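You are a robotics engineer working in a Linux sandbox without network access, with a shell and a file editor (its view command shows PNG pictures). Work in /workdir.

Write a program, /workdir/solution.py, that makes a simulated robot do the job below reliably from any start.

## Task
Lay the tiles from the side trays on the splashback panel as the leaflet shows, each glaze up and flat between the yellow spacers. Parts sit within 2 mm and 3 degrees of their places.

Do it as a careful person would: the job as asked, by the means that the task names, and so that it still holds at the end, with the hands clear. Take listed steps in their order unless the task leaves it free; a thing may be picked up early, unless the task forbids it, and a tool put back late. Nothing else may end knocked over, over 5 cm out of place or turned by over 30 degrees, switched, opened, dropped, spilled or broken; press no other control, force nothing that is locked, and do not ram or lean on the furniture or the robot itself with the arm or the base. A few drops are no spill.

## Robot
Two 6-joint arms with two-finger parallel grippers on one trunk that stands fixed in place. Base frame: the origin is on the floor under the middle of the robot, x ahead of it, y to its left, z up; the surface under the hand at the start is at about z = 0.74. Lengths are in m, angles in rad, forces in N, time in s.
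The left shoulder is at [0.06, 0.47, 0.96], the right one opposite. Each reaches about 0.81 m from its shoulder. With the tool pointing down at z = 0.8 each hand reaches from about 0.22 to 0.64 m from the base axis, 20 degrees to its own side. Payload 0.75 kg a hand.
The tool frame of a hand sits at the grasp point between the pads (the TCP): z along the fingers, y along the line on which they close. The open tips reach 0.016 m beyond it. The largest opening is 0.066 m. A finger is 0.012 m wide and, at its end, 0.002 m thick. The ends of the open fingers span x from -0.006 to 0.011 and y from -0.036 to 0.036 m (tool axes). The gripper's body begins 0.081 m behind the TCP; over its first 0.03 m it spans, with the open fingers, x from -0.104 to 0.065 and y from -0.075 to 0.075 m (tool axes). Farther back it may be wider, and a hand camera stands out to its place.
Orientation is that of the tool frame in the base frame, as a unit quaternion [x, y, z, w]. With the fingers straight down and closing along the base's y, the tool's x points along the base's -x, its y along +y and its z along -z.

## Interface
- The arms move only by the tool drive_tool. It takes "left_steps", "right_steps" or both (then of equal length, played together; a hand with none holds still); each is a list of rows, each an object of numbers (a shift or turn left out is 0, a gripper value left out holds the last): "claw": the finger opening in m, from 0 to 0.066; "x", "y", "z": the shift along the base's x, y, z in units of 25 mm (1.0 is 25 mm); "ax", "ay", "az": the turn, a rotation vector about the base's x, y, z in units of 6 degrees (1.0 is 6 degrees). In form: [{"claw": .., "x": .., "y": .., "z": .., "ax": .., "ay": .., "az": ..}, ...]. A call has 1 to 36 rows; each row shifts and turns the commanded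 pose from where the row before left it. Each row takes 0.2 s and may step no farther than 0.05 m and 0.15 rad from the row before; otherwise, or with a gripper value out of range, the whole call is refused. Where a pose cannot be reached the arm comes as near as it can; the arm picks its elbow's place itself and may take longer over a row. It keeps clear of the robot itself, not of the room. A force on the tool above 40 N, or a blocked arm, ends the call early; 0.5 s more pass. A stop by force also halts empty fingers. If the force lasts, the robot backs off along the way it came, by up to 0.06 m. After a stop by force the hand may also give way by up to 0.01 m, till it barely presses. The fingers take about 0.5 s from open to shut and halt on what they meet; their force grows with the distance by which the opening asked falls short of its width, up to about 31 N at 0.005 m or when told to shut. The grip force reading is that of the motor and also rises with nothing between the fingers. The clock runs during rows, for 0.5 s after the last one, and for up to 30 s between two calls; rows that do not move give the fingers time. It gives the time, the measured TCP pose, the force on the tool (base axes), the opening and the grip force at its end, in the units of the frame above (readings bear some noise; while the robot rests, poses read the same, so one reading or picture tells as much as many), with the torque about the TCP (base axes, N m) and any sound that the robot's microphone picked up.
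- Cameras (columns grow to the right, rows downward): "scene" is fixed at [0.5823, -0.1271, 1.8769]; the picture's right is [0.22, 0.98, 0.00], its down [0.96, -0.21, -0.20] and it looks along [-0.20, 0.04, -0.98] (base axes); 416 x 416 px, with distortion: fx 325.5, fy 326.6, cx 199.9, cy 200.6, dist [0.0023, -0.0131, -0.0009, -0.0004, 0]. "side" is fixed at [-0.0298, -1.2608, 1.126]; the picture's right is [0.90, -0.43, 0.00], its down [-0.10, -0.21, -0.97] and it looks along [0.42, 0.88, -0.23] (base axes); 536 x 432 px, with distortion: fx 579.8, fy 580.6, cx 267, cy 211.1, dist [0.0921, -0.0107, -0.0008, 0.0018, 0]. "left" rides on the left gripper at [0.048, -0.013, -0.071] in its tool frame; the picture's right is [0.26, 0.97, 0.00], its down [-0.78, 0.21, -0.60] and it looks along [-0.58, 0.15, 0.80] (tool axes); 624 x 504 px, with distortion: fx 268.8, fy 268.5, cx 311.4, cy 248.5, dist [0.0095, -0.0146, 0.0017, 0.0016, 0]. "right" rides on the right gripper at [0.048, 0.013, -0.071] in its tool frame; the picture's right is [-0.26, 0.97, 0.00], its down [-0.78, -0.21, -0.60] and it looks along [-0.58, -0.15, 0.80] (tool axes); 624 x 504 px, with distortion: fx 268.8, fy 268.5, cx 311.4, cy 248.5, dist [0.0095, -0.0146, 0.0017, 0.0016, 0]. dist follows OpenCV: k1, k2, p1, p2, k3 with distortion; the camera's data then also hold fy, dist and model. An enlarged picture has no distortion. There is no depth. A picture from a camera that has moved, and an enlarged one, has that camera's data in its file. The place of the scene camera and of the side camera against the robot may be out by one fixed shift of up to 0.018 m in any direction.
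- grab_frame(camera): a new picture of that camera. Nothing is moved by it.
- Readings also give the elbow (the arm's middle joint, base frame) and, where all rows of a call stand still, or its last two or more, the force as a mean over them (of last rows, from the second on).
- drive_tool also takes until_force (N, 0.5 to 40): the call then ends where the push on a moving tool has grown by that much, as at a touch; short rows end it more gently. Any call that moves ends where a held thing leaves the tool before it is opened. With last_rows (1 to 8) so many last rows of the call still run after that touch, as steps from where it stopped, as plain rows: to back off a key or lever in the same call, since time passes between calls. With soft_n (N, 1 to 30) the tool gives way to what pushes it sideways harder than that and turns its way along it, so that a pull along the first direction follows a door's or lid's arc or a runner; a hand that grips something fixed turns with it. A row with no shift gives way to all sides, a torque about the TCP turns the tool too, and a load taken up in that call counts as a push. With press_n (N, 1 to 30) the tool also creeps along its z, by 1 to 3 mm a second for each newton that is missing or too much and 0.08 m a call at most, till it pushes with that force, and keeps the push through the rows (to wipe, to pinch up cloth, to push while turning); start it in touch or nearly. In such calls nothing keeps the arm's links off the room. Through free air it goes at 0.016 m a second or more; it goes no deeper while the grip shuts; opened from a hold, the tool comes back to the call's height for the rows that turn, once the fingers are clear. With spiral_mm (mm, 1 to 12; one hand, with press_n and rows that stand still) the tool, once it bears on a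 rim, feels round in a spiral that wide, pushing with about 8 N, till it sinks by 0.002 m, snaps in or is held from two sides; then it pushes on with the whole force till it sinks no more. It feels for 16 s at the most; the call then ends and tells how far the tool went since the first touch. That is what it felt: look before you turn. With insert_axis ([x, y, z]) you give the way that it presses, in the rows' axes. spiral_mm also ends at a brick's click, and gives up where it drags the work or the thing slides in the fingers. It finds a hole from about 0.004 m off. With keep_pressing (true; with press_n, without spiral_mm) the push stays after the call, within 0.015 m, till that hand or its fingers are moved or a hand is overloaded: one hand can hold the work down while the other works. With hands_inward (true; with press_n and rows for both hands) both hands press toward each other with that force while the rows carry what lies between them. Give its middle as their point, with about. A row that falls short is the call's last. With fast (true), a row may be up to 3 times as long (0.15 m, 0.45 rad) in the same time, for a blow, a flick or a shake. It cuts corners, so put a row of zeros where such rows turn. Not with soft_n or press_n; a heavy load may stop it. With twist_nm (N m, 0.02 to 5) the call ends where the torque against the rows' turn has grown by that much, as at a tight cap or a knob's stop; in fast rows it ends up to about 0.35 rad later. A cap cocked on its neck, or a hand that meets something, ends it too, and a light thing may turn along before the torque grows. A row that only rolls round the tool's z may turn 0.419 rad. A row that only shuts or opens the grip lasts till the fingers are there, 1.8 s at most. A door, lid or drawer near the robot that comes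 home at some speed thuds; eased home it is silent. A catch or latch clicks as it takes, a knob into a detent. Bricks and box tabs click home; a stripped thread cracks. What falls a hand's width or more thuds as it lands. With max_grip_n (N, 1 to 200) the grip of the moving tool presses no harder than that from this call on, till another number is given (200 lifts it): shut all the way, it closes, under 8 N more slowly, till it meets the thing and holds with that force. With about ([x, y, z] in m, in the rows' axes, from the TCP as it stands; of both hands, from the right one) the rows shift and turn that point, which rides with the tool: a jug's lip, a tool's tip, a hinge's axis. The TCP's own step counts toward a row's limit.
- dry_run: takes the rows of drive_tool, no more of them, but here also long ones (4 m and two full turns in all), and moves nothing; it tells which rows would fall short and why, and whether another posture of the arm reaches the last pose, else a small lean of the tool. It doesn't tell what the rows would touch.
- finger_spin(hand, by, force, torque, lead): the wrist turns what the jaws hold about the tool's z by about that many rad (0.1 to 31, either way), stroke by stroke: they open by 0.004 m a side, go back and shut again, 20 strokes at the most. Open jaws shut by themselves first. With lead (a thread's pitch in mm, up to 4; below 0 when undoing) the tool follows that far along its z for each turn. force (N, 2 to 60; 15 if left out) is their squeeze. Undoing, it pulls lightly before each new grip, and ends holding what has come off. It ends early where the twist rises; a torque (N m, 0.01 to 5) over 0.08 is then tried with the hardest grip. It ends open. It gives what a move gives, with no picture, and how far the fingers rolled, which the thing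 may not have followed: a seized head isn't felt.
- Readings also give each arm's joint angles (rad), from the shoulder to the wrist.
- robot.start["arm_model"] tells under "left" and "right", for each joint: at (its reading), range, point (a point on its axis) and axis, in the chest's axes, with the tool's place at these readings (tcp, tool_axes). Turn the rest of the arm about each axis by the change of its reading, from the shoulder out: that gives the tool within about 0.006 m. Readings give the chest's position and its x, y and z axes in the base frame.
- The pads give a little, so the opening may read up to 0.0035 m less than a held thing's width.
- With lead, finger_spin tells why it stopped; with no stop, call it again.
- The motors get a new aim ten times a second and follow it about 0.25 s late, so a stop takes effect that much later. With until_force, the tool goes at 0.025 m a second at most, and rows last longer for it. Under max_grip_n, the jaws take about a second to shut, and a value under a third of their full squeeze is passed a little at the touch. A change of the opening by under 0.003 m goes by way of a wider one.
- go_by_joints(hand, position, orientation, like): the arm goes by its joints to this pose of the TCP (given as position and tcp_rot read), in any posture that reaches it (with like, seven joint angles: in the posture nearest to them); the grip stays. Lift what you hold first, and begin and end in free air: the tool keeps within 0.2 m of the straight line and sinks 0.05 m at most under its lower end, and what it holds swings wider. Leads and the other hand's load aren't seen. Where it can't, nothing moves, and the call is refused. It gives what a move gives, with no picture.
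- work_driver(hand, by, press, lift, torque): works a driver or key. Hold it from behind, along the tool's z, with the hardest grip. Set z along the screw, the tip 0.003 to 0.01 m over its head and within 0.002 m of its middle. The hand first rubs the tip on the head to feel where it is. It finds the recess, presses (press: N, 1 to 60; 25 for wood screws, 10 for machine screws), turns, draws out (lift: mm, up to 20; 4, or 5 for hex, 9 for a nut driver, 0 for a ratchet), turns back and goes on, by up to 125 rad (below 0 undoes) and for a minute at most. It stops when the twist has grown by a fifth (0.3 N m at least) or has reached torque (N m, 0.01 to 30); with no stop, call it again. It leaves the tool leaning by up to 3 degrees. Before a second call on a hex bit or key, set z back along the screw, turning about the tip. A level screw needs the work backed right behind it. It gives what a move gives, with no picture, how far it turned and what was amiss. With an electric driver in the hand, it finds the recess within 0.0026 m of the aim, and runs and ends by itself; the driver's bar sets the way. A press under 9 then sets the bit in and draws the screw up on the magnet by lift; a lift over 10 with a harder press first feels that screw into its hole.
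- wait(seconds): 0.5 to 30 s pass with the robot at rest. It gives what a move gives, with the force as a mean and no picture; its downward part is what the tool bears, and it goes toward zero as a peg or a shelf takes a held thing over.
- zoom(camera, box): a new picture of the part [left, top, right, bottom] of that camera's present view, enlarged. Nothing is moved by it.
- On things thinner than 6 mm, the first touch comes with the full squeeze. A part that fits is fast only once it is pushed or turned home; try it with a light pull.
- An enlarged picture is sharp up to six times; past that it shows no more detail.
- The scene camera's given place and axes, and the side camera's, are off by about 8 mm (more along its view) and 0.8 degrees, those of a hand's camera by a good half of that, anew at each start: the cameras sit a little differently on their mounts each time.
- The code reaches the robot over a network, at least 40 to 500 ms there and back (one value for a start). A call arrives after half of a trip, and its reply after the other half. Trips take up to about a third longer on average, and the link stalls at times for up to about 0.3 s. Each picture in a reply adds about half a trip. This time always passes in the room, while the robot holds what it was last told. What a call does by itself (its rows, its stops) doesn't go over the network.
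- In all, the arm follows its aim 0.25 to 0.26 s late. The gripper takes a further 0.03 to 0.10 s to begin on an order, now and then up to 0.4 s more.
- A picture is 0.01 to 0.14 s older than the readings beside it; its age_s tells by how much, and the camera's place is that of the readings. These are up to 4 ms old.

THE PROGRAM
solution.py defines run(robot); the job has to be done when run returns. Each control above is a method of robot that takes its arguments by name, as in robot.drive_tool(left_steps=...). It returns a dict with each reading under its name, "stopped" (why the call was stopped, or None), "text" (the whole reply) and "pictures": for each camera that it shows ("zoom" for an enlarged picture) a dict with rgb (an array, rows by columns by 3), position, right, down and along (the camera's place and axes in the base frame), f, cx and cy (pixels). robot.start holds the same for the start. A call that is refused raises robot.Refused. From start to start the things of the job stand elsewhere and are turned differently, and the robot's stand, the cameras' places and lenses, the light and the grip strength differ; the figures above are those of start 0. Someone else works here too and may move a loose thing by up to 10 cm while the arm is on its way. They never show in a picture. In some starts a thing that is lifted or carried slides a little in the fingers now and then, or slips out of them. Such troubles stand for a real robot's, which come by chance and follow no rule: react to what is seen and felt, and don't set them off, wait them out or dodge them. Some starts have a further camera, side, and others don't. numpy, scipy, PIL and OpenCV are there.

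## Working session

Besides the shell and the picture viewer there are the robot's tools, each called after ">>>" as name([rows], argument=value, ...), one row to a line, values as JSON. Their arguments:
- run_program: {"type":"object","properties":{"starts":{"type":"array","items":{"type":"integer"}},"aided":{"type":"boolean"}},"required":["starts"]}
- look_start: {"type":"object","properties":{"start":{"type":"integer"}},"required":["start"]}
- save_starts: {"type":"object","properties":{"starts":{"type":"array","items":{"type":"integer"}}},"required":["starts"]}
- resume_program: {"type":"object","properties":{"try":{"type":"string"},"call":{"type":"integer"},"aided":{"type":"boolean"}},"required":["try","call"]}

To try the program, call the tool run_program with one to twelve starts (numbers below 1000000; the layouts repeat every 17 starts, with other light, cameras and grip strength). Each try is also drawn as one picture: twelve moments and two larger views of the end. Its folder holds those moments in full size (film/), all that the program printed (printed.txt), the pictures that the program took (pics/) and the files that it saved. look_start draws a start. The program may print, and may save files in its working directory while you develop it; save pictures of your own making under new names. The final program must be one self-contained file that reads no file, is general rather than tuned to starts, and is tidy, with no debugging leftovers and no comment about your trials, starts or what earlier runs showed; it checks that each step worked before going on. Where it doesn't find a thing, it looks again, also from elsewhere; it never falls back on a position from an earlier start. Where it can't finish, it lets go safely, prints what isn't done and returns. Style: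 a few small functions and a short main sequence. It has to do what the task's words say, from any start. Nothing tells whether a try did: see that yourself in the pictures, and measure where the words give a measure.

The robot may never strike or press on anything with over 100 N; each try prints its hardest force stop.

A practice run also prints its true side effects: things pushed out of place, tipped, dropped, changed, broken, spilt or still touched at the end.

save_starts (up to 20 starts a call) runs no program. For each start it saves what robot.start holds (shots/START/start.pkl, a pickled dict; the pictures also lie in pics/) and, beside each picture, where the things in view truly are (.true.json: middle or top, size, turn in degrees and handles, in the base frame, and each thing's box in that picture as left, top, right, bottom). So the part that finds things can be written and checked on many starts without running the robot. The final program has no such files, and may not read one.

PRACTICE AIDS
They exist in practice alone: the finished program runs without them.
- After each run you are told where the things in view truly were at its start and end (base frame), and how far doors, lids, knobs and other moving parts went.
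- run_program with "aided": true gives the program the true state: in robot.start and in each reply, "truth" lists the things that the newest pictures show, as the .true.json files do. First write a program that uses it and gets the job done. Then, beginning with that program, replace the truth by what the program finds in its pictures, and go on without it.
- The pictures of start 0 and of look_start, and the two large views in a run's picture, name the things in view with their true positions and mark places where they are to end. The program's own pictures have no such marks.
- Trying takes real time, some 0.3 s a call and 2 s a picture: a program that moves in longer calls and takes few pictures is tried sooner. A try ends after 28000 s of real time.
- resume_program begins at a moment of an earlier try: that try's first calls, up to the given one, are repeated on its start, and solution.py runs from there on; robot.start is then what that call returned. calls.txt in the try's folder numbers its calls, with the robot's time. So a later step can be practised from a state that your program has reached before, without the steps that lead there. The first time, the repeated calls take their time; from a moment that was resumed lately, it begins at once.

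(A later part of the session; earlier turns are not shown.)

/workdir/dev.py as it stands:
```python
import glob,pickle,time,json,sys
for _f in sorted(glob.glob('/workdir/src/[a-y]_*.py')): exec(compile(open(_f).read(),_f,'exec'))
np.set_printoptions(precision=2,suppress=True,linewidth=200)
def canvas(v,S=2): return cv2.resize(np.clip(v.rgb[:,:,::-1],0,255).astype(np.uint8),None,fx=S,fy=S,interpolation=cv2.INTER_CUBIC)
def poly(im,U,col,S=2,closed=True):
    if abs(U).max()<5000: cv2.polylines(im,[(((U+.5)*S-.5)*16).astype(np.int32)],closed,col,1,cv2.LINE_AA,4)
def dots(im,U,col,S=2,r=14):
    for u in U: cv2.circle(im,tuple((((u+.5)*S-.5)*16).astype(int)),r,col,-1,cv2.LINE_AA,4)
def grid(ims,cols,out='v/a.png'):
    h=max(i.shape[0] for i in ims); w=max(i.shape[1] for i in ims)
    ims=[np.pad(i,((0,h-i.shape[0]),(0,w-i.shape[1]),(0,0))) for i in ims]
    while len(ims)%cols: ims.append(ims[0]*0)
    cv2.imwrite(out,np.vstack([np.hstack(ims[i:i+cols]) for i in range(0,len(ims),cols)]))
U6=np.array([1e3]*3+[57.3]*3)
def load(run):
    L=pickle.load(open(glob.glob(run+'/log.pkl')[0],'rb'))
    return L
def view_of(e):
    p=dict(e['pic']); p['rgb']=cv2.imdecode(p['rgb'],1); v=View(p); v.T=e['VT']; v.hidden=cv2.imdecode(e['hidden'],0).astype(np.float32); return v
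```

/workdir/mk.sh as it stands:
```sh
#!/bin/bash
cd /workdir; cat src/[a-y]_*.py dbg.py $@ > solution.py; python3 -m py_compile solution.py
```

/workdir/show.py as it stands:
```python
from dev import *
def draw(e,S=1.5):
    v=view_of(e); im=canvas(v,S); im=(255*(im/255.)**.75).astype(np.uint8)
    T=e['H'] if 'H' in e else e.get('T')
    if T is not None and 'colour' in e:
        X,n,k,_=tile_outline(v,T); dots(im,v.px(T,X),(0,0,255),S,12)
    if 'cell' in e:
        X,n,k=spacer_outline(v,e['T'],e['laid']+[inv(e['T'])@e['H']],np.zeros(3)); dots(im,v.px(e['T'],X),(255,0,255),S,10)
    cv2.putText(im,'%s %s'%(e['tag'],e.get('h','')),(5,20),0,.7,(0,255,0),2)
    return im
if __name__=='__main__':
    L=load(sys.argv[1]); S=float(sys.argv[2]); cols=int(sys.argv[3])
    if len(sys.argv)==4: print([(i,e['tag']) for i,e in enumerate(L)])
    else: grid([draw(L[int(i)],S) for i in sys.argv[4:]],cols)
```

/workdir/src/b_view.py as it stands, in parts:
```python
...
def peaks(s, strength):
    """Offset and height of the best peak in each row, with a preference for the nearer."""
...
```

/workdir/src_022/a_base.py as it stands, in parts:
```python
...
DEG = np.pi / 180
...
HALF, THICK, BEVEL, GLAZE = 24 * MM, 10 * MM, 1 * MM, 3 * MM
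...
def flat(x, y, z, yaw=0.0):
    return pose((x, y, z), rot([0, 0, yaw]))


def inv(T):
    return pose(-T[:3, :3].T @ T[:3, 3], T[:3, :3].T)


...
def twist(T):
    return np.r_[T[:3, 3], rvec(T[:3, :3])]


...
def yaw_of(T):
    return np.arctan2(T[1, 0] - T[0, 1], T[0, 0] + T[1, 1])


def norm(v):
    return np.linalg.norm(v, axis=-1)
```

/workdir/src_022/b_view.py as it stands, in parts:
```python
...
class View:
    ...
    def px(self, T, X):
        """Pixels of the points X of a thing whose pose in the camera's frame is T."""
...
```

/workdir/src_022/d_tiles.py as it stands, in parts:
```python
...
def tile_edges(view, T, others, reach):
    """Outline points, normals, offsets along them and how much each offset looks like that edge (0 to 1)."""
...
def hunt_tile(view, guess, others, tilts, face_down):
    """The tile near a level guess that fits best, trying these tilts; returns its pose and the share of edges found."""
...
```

```bash
cd /workdir && ls runs | tail -20 && cat ctx.sh dbg.py && grep -n "TROUBLE\|FORCE STOP\|examine\|MOVE\|survey" runs/022_47/notes.txt | cut -c1-220 | head -150
```

```text
021_start30
021_start31
021_start32
021_start33
021_start37
021_start39
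021_start40
021_start41
022_start34
022_start36
022_start38
022_start42
022_start43
022_start44
022_start45
022_start46
022_start47
022_start48
022_start49
022_start50
#!/bin/bash
# ctx.sh run pattern before after [maxcount]
grep -m${5:-1} -B$3 -A$4 -E "$2" runs/${1/_/_start}/notes.txt | sed -E 's/ +/ /g; s/\[ /[/g' | cut -c1-175
import pickle as _pk, time as _tm
np.set_printoptions(precision=2,suppress=True,linewidth=200)
U6=np.array([1e3]*3+[57.3]*3)
LOG=[]; LAGS=[]
_vi=View.__init__
def _init(self,pic,gain=1.0):
    _vi(self,pic,gain); self.pic=pic if gain==1 else dict(pic,rgb=np.clip(self.rgb,0,255).astype(np.uint8))
View.__init__=_init
def rec(tag,view,**k):
    p=dict(view.pic); p['rgb']=cv2.imencode('.png',p['rgb'])[1]
    LOG.append(dict(tag=tag,pic=p,VT=view.T,hidden=cv2.imencode('.png',(view.hidden>0).astype(np.uint8))[1],**k))
def say(*a):
    with open('notes.txt','a') as f: print(*a,file=f)
def dump(): _pk.dump(LOG,open('log.pkl','wb')); _pk.dump(LAGS,open('lags.pkl','wb'))grep: runs/022_47/notes.txt: No such file or directory
```

```bash
cd /workdir && grep -n "TROUBLE\|FORCE STOP\|examine\|MOVE\|survey\|on panel" runs/022_start47/notes.txt | sed -E 's/ +/ /g' | cut -c1-200 | head -150
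```

```text
4:survey 18 whi(0.71 2.10 0.89) whi(0.70 2.11 0.90) whi(0.69 2.09 0.89) whi(0.68 2.11 0.90) whi(0.67 2.11 0.90) whi(0.67 2.06 0.89) whi(0.66 2.09 0.89) whi(0.66 2.07 0.89) whi(0.66 2.09 0.89) whi(0.66
5:MOVE (2, 4) white right direct [ 577.5 -478.3 -30. ] lean 42 back -0 t 58.2
17:MOVE (2, 3) white right direct [ 549. -398.8 -72.01] lean 34 back -0 t 91.8
22:TROUBLE stopped in row 13 (right hand): the held thing left the tool; the commanded pose is now the measured one 108.1
23:survey 17 whi*0.537,-0.097(0.56 2.01 0.93) unshown [(3, 2)]
24:MOVE (2, 3) white right direct [537.24 -96.71 0. ] lean 30 back -0 t 116.0
25: examine 0.77 [ 1.35 2.19 4.81 -0.96 -14.15 1.68]
26: on panel [140.7 131.33 5.84 -1.01 -14.53 2.07]
27:MOVE (2, 3) white right direct [537.38 -95.91 2.16] lean 34 back -0 t 124.9
39:MOVE (2, 5) white right stage [ 531. -331.3 15. ] lean 18 back 1 t 147.7
44:MOVE (2, 5) white left direct [338.57 0. 0. ] lean 22 back 0 t 172.0
56:MOVE (2, 2) white right direct [ 499.5 -487.3 15. ] lean 18 back 1 t 211.4
68:MOVE (2, 1) white right direct [ 480. -418.3 15. ] lean 18 back 1 t 246.7
80:MOVE (2, 0) white right direct [ 462. -349.3 15. ] lean 18 back 1 t 273.0
92:MOVE (1, 4) black left direct [551. 294.2 -3. ] lean 26 back -0 t 296.6
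104:MOVE (1, 3) blue left stage [560. 364.7 -9. ] lean 18 back 1 t 332.9
109:MOVE (1, 3) blue right direct [338.57 0. 0. ] lean 18 back 1 t 360.8
121:MOVE (1, 5) blue left direct [488. 373.7 -6. ] lean 18 back 1 t 394.1
133:TROUBLE the spacers were not seen 431.4
134:survey 10 blu*0.474,0.056(0.68 1.10 1.91) unshown []
135:MOVE (1, 5) blue left direct [473.55 55.85 0. ] lean 18 back 1 t 440.5
136: examine 1.00 [ 1.04 0.08 -0.56 -1.4 0.82 -0.62]
137: on panel [ 78. 283.3 -0.14 -1.55 0.63 -0.68]
139:MOVE (1, 2) black left stage [480.5 301.7 -6. ] lean 18 back 1 t 454.1
144:TROUBLE stopped in row 8 (left hand): the held thing left the tool; the commanded pose is now the measured one 469.9
145:survey 9 bla*0.454,0.234(0.42 0.58 0.89) unshown []
146:MOVE (1, 2) black left stage [453.5 234.2 78.01] lean 18 back 1 t 477.5
147: examine 0.98 [ 10.54 1.71 0.62 -1.33 -22.93 1.7 ]
148: on panel [ 57.87 472.24 -16.38 14.51 -20.23 78.5 ]
149:MOVE (1, 2) black left stage [454.02 244.86 78.59] lean 18 back 1 t 486.0
151:TROUBLE a tile is not where it was 490.2
152:survey 9 bla*0.453,0.235(0.41 0.56 0.89) unshown []
153:MOVE (1, 2) black left stage [453.07 235.2 -12. ] lean 18 back 14 t 498.3
154: examine 0.91 [-1.39 2.78 2.36 16.28 1.91 1.63]
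155: on panel [ 56.12 465.59 -14.64 16.42 0.18 -10.37]
156:MOVE (1, 2) black left stage [452.29 238.21 -10.28] lean 18 back 1 t 506.4
159:FORCE STOP stopped in row 8 (left hand): the force on the tool passed its limit at 40 N (the readings are from after the stop); the commanded pose is now the measured one [-0.67 0.84 1.46 0.6 0.84
163:TROUBLE the fingers did not get down beside a tile 541.8
164:survey 9 bla*0.453,0.235(0.42 0.56 0.89) unshown []
165:MOVE (1, 2) black left stage [453.07 235.2 78.01] lean 18 back 1 t 549.2
166: examine 0.46 [ 8.98 -5.88 1.49 -0.63 -13.14 0.31]
167:TROUBLE a stray tile was not made out 557.9
168:survey 9 bla*0.453,0.235(0.41 0.56 0.89) unshown []
169:MOVE (1, 2) black left stage [453.07 235.2 -12. ] lean 18 back 14 t 566.4
170: examine 0.88 [13.12 6.12 3.29 15.29 2.09 -0.31]
171: on panel [ 71.02 465.8 -13.71 15.45 0.47 -12.33]
172:MOVE (1, 2) black left stage [467.18 238.45 -12.24] lean 18 back 1 t 574.7
176:FORCE STOP stopped in row 7 (left hand): the force on the tool passed its limit at 44 N (the readings are from after the stop); the commanded pose is now the measured one [-0.67 0.85 1.46 0.6 0.85
179:TROUBLE the fingers did not get down beside a tile 610.0
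180:survey 9 bla*0.454,0.234(0.41 0.58 0.88) unshown []
181:MOVE (1, 2) black left stage [410. 309.2 -6. ] lean 18 back 1 t 617.4
186:MOVE (1, 2) black right direct [338.57 0. 0. ] lean 18 back 1 t 642.6
198:MOVE (1, 1) blue left stage [419. 379.7 -6. ] lean 14 back 2 t 675.9
203:MOVE (1, 1) blue right direct [338.57 0. 0. ] lean 18 back 1 t 708.0
215:MOVE (1, 0) black left stage [453.5 234.2 78.01] lean 18 back 1 t 741.2
216: examine 0.56 [ 9.4 -2.92 0.93 0.57 -11.54 0.78]
217:TROUBLE a stray tile was not made out 755.0
218:survey 7 bla*0.453,0.235(0.41 0.56 0.88) unshown []
219:MOVE (1, 0) black left stage [453.07 235.2 -12. ] lean 18 back 14 t 763.4
220: examine 0.91 [ 3.88 2.65 2.34 15.84 1.63 0.53]
221: on panel [ 61.25 464.35 -14.66 15.95 -0.04 -11.48]
222:MOVE (1, 0) black left stage [457.42 236.99 -11.39] lean 8 back 3 t 771.3
225:FORCE STOP stopped in row 8 (left hand): the force on the tool passed its limit at 43 N (the readings are from after the stop); the commanded pose is now the measured one [-0.64 0.91 1.3 0.41 1.03
229:TROUBLE the fingers did not get down beside a tile 806.6
230:survey 7 bla*0.454,0.234(0.41 0.58 0.89) unshown []
231:MOVE (1, 0) black left stage [453.5 234.2 78.01] lean 18 back 1 t 814.0
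232: examine 0.56 [ 8.33 -1.79 0.5 -1.73 -12.38 -0.06]
233:TROUBLE a stray tile was not made out 822.4
234:survey 7 bla*0.454,0.234(0.41 0.58 0.88) unshown []
235:MOVE (1, 0) black left stage [453.5 234.2 -12. ] lean 8 back 16 t 830.8
236: examine 0.85 [12.16 4.89 2.87 13.82 1.9 -0.29]
237: on panel [ 70.25 463.8 -14.13 13.97 0.43 -12.32]
238:MOVE (1, 0) black left stage [466.41 236.45 -12.23] lean 18 back 8 t 838.7
241:FORCE STOP stopped in row 8 (left hand): the force on the tool passed its limit at 40 N (the readings are from after the stop); the commanded pose is now the measured one [-0.66 0.81 1.52 0.58 0.7
244:FORCE STOP stopped in row 8 (left hand): the force on the tool passed its limit at 40 N (the readings are from after the stop); the commanded pose is now the measured one [-0.67 0.82 1.5 0.59 0.82
246:TROUBLE the fingers did not get down beside a tile 876.0
247:survey 7 bla*0.453,0.235(0.41 0.56 0.89) unshown []
248:MOVE (1, 0) black left stage [453.07 235.2 78.01] lean 18 back 1 t 883.3
249: examine 0.51 [ 7.4 -8.17 0.91 1.37 -11.8 1.4 ]
250:TROUBLE a stray tile was not made out 891.7
251:survey 7 bla*0.454,0.234(0.41 0.58 0.89) unshown []
252:MOVE (1, 0) black left stage [453.5 234.2 -12. ] lean 8 back 16 t 900.2
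253: examine 0.94 [15.53 3.2 8.3 14.54 2.32 0.85]
254: on panel [ 73.19 461.44 -8.7 14.73 0.77 -11.17]
255:MOVE (1, 0) black left stage [469.35 234.1 -11.08] lean 18 back 14 t 908.3
261:TROUBLE the fingers did not get down beside a tile 941.6
262:survey 7 bla*0.453,0.235(0.41 0.56 0.88) unshown []
263:MOVE (1, 0) black left stage [453.07 235.2 78.01] lean 18 back 1 t 949.0
264: examine 0.55 [ 7.49 -5.97 1.67 -0.26 -12.86 0.04]
265:TROUBLE a stray tile was not made out 957.3
266:survey 7 bla*0.454,0.234(0.41 0.58 0.88) unshown []
267:MOVE (0, 4) white right direct [ 432. -506.8 -78.01] lean 18 back 1 t 965.5
272:TROUBLE stopped in row 8 (right hand): the held thing left the tool; the commanded pose is now the measured one 984.5
273:survey 7 whi*0.431,-0.343(0.58 2.09 0.90) bla*0.453,0.235(0.41 0.56 0.88) unshown []
274:MOVE (0, 4) white right direct [ 430.5 -343.3 33. ] lean 14 back 2 t 991.1
275: examine 1.00 [ 7.08 6.04 3.85 2.72 14.57 -6.84]
276: on panel [ 36.09 -106.97 -13.15 -1.53 14.86 25.89]
277:MOVE (0, 4) white right direct [ 433.15 -334.38 25.98] lean 18 back 1 t 998.6
289:MOVE (0, 3) white right direct [ 412.5 -436.3 -72.01] lean 18 back 1 t 1022.7
294:TROUBLE stopped in row 8 (right hand): the held thing left the tool; the commanded pose is now the measured one 1040.7
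295:survey 5 whi*0.423,-0.349(0.57 2.08 0.90) bla*0.453,0.235(0.41 0.56 0.89) unshown []
296:MOVE (0, 3) white right direct [ 423. -349.3 -54. ] lean 18 back 1 t 1047.8
297: examine 0.97 [ -2.04 -0.61 7.51 -13.94 4.74 -2.68]
298: on panel [ 24.22 -120.58 -9.49 -10.69 11. -56.46]
299:MOVE (0, 3) white right direct [ 421.3 -348.01 33.12] lean 18 back 1 t 1055.6
311:MOVE (0, 5) white right stage [ 361.5 -524.8 -78.01] lean 18 back 1 t 1081.1
316:MOVE (0, 5) white left direct [338.57 0. 0. ] lean 18 back 1 t 1107.1
328:MOVE (0, 2) white right direct [ 343.5 -455.8 -78.01] lean 18 back 1 t 1144.7
340:MOVE (0, 1) white right direct [ 325.5 -386.8 -78.01] lean 18 back 1 t 1178.3
352:TROUBLE no white tile can be brought to its place 1203.3
353:survey 2 whi*0.392,-0.367(0.70 2.12 0.89) bla*0.454,0.234(0.41 0.58 0.88) unshown []
354:MOVE (0, 0) white right direct [ 391.5 -367.3 -72.01] lean 18 back 1 t 1211.1
355: examine 1.00 [ 1.87 -0.01 -0.3 0.8 0.28 -1.16]
356: on panel [ -5.04 -141.61 -17.3 0.87 -0.27 -73.25]
357:MOVE (0, 0) white right direct [ 392.07 -369.08 -73.16] lean 18 back 1 t 1218.5
369:survey 1 bla*0.454,0.234(0.41 0.58 0.89) unshown []
370:MOVE (1, 0) black left stage [453.5 234.2 -12. ] lean 8 back 16 t 1249.0
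371: examine 0.95 [ 6.17 2.13 5.23 15.95 3.45 1.32]
372: on panel [ 63.81 462.37 -11.77 16.25 1.76 -10.69]
373:MOVE (1, 0) black left stage [459.98 235. -10.6 ] lean 18 back 14 t 1257.0
377:FORCE STOP stopped in row 8 (left hand): the force on the tool passed its limit at 40 N (the readings are from after the stop); the commanded pose is now the measured one [-0.68 0.81 1.52 0.6 0.81
380:TROUBLE the fingers did not get down beside a tile 1292.3
381:survey 1 bla*0.454,0.234(0.41 0.58 0.89) unshown []
382:MOVE (1, 0) black left stage [453.5 234.2 78.01] lean 18 back 1 t 1299.7
383: examine 0.50 [ 7.68 -2.31 1.3 -0.83 -12.81 0.72]
384:TROUBLE a stray tile was not made out 1308.0
385:survey 1 bla*0.454,0.234(0.42 0.58 0.89) unshown []
386:MOVE (1, 0) black left stage [453.5 234.2 -12. ] lean 8 back 16 t 1316.5
387: examine 0.94 [ 7.43 1.58 6.52 15.52 3.24 1.37]
388: on panel [ 64.93 461.57 -10.48 15.8 1.59 -10.64]
389:MOVE (1, 0) black left stage [461.09 234.21 -10.55] lean 18 back 14 t 1324.4
393:FORCE STOP stopped in row 8 (left hand): the force on the tool passed its limit at 40 N (the readings are from after the stop); the commanded pose is now the measured one [-0.68 0.82 1.51 0.6 0.83
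396:TROUBLE the fingers did not get down beside a tile 1360.0
397:survey 1 bla*0.454,0.234(0.42 0.57 0.89) unshown []
398:MOVE (1, 0) black left stage [453.5 234.2 78.01] lean 18 back 1 t 1367.4
399: examine 0.54 [ 9.68 -5.21 1.78 1.3 -12.41 1.37]
400:TROUBLE a stray tile was not made out 1375.8
401:survey 1 bla*0.454,0.234(0.41 0.58 0.88) unshown []
402:MOVE (1, 0) black left stage [453.5 234.2 -12. ] lean 8 back 16 t 1384.5
403: examine 0.85 [12.14 4.94 3.08 14.02 1.88 -0.26]
404: on panel [ 70.24 463.86 -13.92 14.17 0.4 -12.28]
405:MOVE (1, 0) black left stage [466.41 236.51 -12.19] lean 18 back 8 t 1392.5
408:FORCE STOP stopped in row 8 (left hand): the force on the tool passed its limit at 40 N (the readings are from after the stop); the commanded pose is now the measured one [-0.66 0.81 1.52 0.58 0.7
412:TROUBLE the fingers did not get down beside a tile 1428.2
413:survey 1 bla*0.454,0.234(0.41 0.58 0.89) unshown []
414:MOVE (1, 0) black left stage [453.5 234.2 78.01] lean 18 back 1 t 1435.4
415: examine 0.50 [ 8.41 -8.02 0.76 1.05 -11.46 1.26]
416:TROUBLE a stray tile was not made out 1443.8
417:survey 1 bla*0.454,0.234(0.41 0.58 0.88) unshown []
418:MOVE (1, 0) black left stage [453.5 234.2 -12. ] lean 8 back 16 t 1452.4
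```

```bash
cd /workdir && cat sh2.py ix.py; python3 ix.py runs/022_start47 examine pick spot | sed -n 1,200p | tr '\n' ' ' | cut -c1-3000; ls runs/022_start47 runs/022_start47/film
```

```text
from show import *
# usage: sh2.py scale cols run:idx ...
S=float(sys.argv[1]); ims=[]; cache={}
for a in sys.argv[3:]:
    r,i=a.split(':'); r='runs/'+r.replace('_','_start')
    if r not in cache: cache[r]=load(r)
    e=cache[r][int(i)]
    if e['tag']=='nopanel':
        v=view_of(e); im=canvas(v,S); im=(255*(im/255.)**.75).astype(np.uint8)
        for T,c in ((e['guess'],(0,255,0)),(e['PT'],(255,0,255))):
            X,n,k=spacer_outline(v,T,e['tiles'],np.zeros(3)); dots(im,v.px(T,X),c,S,10)
    else: im=draw(e,S)
    ims.append(im)
grid(ims,int(sys.argv[2]))
from dev import *
L=load(sys.argv[1]); print([(i,e['tag']) for i,e in enumerate(L) if e['tag'] in sys.argv[2:]])
[(3, 'spot'), (4, 'pick'), (5, 'pick'), (11, 'spot'), (12, 'pick'), (13, 'pick'), (18, 'examine'), (19, 'spot'), (20, 'pick'), (21, 'pick'), (27, 'spot'), (28, 'pick'), (29, 'pick'), (31, 'spot'), (32, 'pick'), (33, 'pick'), (39, 'spot'), (40, 'pick'), (41, 'pick'), (47, 'spot'), (48, 'pick'), (49, 'pick'), (55, 'spot'), (56, 'pick'), (57, 'pick'), (63, 'spot'), (64, 'pick'), (65, 'pick'), (71, 'spot'), (72, 'pick'), (73, 'pick'), (75, 'spot'), (76, 'pick'), (77, 'pick'), (83, 'spot'), (84, 'pick'), (85, 'pick'), (94, 'examine'), (96, 'spot'), (97, 'pick'), (98, 'pick'), (103, 'examine'), (104, 'spot'), (108, 'examine'), (109, 'spot'), (110, 'pick'), (111, 'pick'), (112, 'pick'), (113, 'pick'), (117, 'examine'), (121, 'examine'), (122, 'spot'), (123, 'pick'), (124, 'pick'), (125, 'pick'), (126, 'pick'), (130, 'spot'), (131, 'pick'), (132, 'pick'), (134, 'spot'), (135, 'pick'), (136, 'pick'), (142, 'spot'), (143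, 'pick'), (144, 'pick'), (146, 'spot'), (147, 'pick'), (148, 'pick'), (154, 'examine'), (158, 'examine'), (159, 'spot'), (160, 'pick'), (161, 'pick'), (162, 'pick'), (163, 'pick'), (167, 'examine'), (171, 'examine'), (172, 'spot'), (173, 'pick'), (174, 'pick'), (175, 'pick'), (176, 'pick'), (180, 'examine'), (184, 'examine'), (185, 'spot'), (186, 'pick'), (187, 'pick'), (188, 'pick'), (189, 'pick'), (193, 'examine'), (197, 'spot'), (198, 'pick'), (199, 'pick'), (204, 'examine'), (205, 'spot'), (206, 'pick'), (207, 'pick'), (213, 'spot'), (214, 'pick'), (215, 'pick'), (220, 'examine'), (221, 'spot'), (222, 'pick'), (223, 'pick'), (229, 'spot'), (230, 'pick'), (231, 'pick'), (233, 'spot'), (234, 'pick'), (235, 'pick'), (241, 'spot'), (242, 'pick'), (243, 'pick'), (249, 'spot'), (250, 'pick'), (251, 'pick'), (260, 'examine'), (261, 'spot'), (262, 'pick'), (263, 'pick'), (272, 'examine'), (273, 'spot'), (274, 'pick'), (275, 'pick'), (276, 'pick'), (277, 'pick'), (281, 'examine'), (285, 'examine'), (286, 'spot'), (287, 'pick'), (288, 'pick'), (289, 'pick'), (290, 'pick'), (294, 'examine'), (298, 'examine'), (299, 'spot'), (300, 'pick'), (301, 'pick'), (302, 'pick'), (303, 'pick'), (307, 'examine'), (311, 'examine'), (312, 'spot'), (313, 'pick'), (314, 'pick'), (315, 'pick'), (316, 'pick'), (323, 'examine'), (327, 'examine'), (328, 'spot'), (329, 'pick'), (330, 'pick'), (331, 'pick'), (332, 'pick'), (336, 'examine'), (340, 'examine'), (341, 'spot'), (342, 'pick'), (343, 'pick'), (344, 'pick'), (345, 'pick'), (349, 'examine'), (350, 'spot'), (354, 'examine'), (355, 'spot'), (356, 'pick'), (357, 'pick'), (358, 'pick'), (359, 'pick'), (363, 'examine')] 
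runs/022_start47:
calls.txt
film
film.png
lags.pkl
log.pkl
notes.txt
pics
printed.txt
solution.py

runs/022_start47/film:
00_0s.png
01_58s.png
02_104s.png
03_167s.png
04_278s.png
05_389s.png
06_606s.png
07_789s.png
08_973s.png
09_1205s.png
10_1408s.png
11_1726s.png
```

```bash
cd /workdir && python3 sh2.py 1 2 022_47:103 022_47:108 022_47:111 022_47:117 022_47:121 022_47:187
```

```text
(no output)
```

View /workdir/v/a.png

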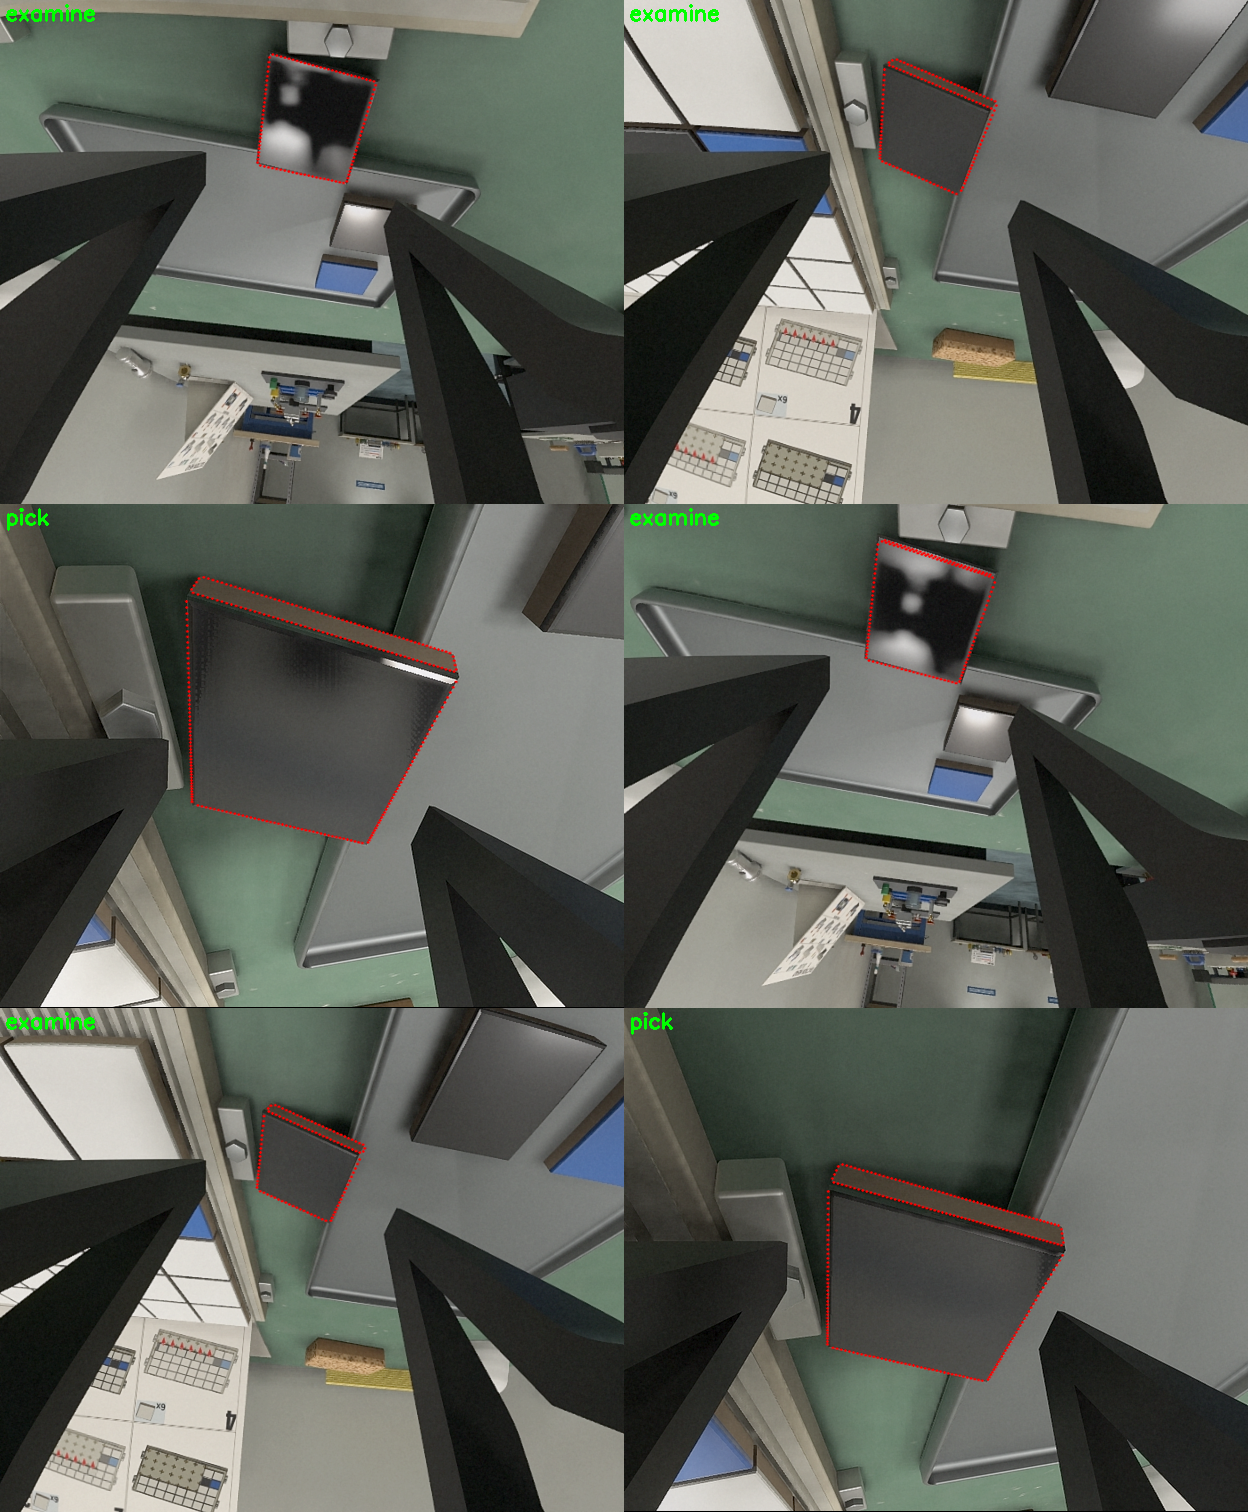

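```bash
cd /workdir && ./mk.sh && cat dev.py && cat > t29.py <<'E'
from dev import *
import glob,pickle
L=load('runs/022_start47')
good=L[108]; P=good['VT']@good['T']
for i in (103,104,117,154,167,180,193):
    e=L[i]; v=view_of(e)
    res=[]
    for q in range(4):
        place=P@flat(0,0,0,q*np.pi/2)
        if abs(yaw_of(place)-78*DEG)<.5:
            g=inv(v.T)@place
            T,s=hunt_tile(v,g,(),(),False)
            print(i,e['tag'],'%.2f'%s,twist(inv(g)@T)*U6)
n=0;hi=[]
for f in sorted(glob.glob('runs/02[012]_start*/lags.pkl')):
    for l in pickle.load(open(f,'rb')):
        if l[7]>0.0505:
            n+=1
            if l[8][2]>9: hi.append((f[5:16],l[0],l[1],round(l[8][2],1),round(l[2][2],2)))
print(n,len(hi)); print([h for h in hi if '022_start47' not in h[0]])
print([h[3] for h in hi if '022_start47' in h[0]])
E
python3 t29.py
```

```text
import glob,pickle,time,json,sys
for _f in sorted(glob.glob('/workdir/src/[a-y]_*.py')): exec(compile(open(_f).read(),_f,'exec'))
np.set_printoptions(precision=2,suppress=True,linewidth=200)
def canvas(v,S=2): return cv2.resize(np.clip(v.rgb[:,:,::-1],0,255).astype(np.uint8),None,fx=S,fy=S,interpolation=cv2.INTER_CUBIC)
def poly(im,U,col,S=2,closed=True):
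    if abs(U).max()<5000: cv2.polylines(im,[(((U+.5)*S-.5)*16).astype(np.int32)],closed,col,1,cv2.LINE_AA,4)
def dots(im,U,col,S=2,r=14):
    for u in U: cv2.circle(im,tuple((((u+.5)*S-.5)*16).astype(int)),r,col,-1,cv2.LINE_AA,4)
def grid(ims,cols,out='v/a.png'):
    h=max(i.shape[0] for i in ims); w=max(i.shape[1] for i in ims)
    ims=[np.pad(i,((0,h-i.shape[0]),(0,w-i.shape[1]),(0,0))) for i in ims]
    while len(ims)%cols: ims.append(ims[0]*0)
    cv2.imwrite(out,np.vstack([np.hstack(ims[i:i+cols]) for i in range(0,len(ims),cols)]))
U6=np.array([1e3]*3+[57.3]*3)
def load(run):
    L=pickle.load(open(glob.glob(run+'/log.pkl')[0],'rb'))
    return L
def view_of(e):
    p=dict(e['pic']); p['rgb']=cv2.imdecode(p['rgb'],1); v=View(p); v.T=e['VT']; v.hidden=cv2.imdecode(e['hidden'],0).astype(np.float32); return v
103 examine 0.58 [ 5.73 -0.21 -2.83 -1.03  0.51  0.27]
104 spot 0.56 [ 4.71 -1.51  2.24  0.25 -2.9   0.56]
117 examine 0.71 [ 7.16 -8.38 -6.58 -0.12 -0.03  0.04]
154 examine 0.53 [ 4.88 -5.17 -3.06  0.6   0.31  0.3 ]
167 examine 0.65 [ 3.42 -3.5  -1.83 -0.62 -0.73 -0.35]
180 examine 0.63 [ 3.71 -9.64 -2.4   0.46  0.65  0.18]
193 examine 0.80 [ 4.52 -7.55 -2.78  0.52 -0.7  -0.18]
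3914 160
[('021_start27', 'left', 0, 13.5, np.float64(1.46)), ('021_start27', 'left', 0, 13.3, np.float64(1.46)), ('021_start27', 'left', 0, 11.1, np.float64(1.46)), ('021_start27', 'left', 0, 12.2, np.float64(1.46)), ('021_start29', 'right', 0, 11.2, np.float64(1.36)), ('021_start29', 'right', 0, 12.2, np.float64(1.36)), ('021_start29', 'right', 0, 10.9, np.float64(1.36)), ('021_start29', 'right', 0, 12.8, np.float64(1.36)), ('021_start29', 'right', 0, 14.8, np.float64(1.36)), ('021_start29', 'right', 0, 12.3, np.float64(1.36)), ('021_start40', 'right', 0, 12.3, np.float64(1.66)), ('021_start40', 'right', 0, 14.6, np.float64(1.66)), ('021_start40', 'right', 0, 18.3, np.float64(1.66)), ('021_start40', 'right', 0, 9.4, np.float64(1.66)), ('021_start40', 'right', 0, 18.3, np.float64(1.66))]
[28.7, 26.1, 25.4, 24.5, 26.2, 24.6, 26.0, 27.0, 25.9, 25.2, 24.7, 25.2, 24.6, 32.5, 32.7, 33.5, 22.0, 21.1, 21.0, 20.3, 21.0, 21.3, 18.3, 18.6, 9.6, 27.5, 32.3, 33.5, 24.0, 23.3, 25.0, 23.3, 22.2, 23.4, 23.9, 24.0, 22.9, 26.0, 25.3, 26.1, 25.2, 27.8, 27.9, 29.2, 29.1, 16.9, 22.7, 21.5, 21.1, 21.6, 27.6, 27.8, 26.5, 25.2, 26.4, 25.1, 23.7, 27.4, 24.6, 24.3, 22.9, 23.5, 30.0, 28.9, 27.0, 24.7, 24.5, 24.8, 23.9, 24.4, 24.1, 23.4, 22.2, 21.7, 29.4, 28.1, 28.2, 28.4, 28.0, 23.1, 21.4, 19.7, 20.7, 20.5, 19.3, 24.8, 20.6, 17.3, 14.8, 16.8, 16.3, 22.4, 19.7, 23.8, 23.0, 21.4, 20.6, 25.8, 17.9, 24.4, 23.5, 22.5, 21.8, 23.4, 21.4, 22.8, 23.4, 23.2, 23.7, 23.4, 31.0, 34.0, 21.8, 23.5, 22.2, 22.9, 22.8, 22.4, 18.8, 20.6, 21.0, 17.7, 24.6, 25.1, 25.1, 27.2, 27.8, 27.1, 27.6, 27.1, 27.1, 27.3, 28.8, 22.7, 28.8, 28.6, 28.9, 30.2, 30.0, 30.0, 29.3, 29.7, 28.8, 30.1, 29.4]
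```

```bash
cd /workdir && cp -r src src_022b && cat > t30.py <<'E'
from dev import *
L=load('runs/022_start47')
good=L[108]; P=good['VT']@good['T']
ims=[]
for i in (103,154,167,180):
    e=L[i]; v=view_of(e)
    for q in range(4):
        place=P@flat(0,0,0,q*np.pi/2)
        if abs(yaw_of(place)-78*DEG)<.5:
            g=inv(v.T)@place
            T,s=hunt_tile(v,g,(),(),False)
            X,n,ss,st=tile_edges(v,T,(),2); off,w=peaks(ss,st); ok=(abs(off)<1.2)&(w>.25)
            S=4; im=canvas(v,S); uv=v.px(T,X)
            dots(im,uv[ok],(0,255,0),S,24); dots(im,uv[~ok],(0,0,255),S,24)
            c=(uv.mean(0)*S).astype(int); ims.append(im[max(c[1]-330,0):c[1]+330,c[0]-330:c[0]+330])
            eye=inv(T)[:3,3]; print(i,s,eye*1e3, (abs(eye[:2])-HALF)/norm(eye)**2*THICK*v.f[0])
grid(ims,2)
E
python3 t30.py
```

```text
103 0.5826771653543307 [-36.9   -2.5  146.38] [ 1.52 -2.53]
154 0.5298507462686567 [-34.43   4.56 141.46] [ 1.32 -2.46]
167 0.6545454545454545 [-25.37  -2.44 140.98] [ 0.18 -2.82]
180 0.6306306306306306 [-30.44   8.7  140.74] [ 0.83 -1.98]
```

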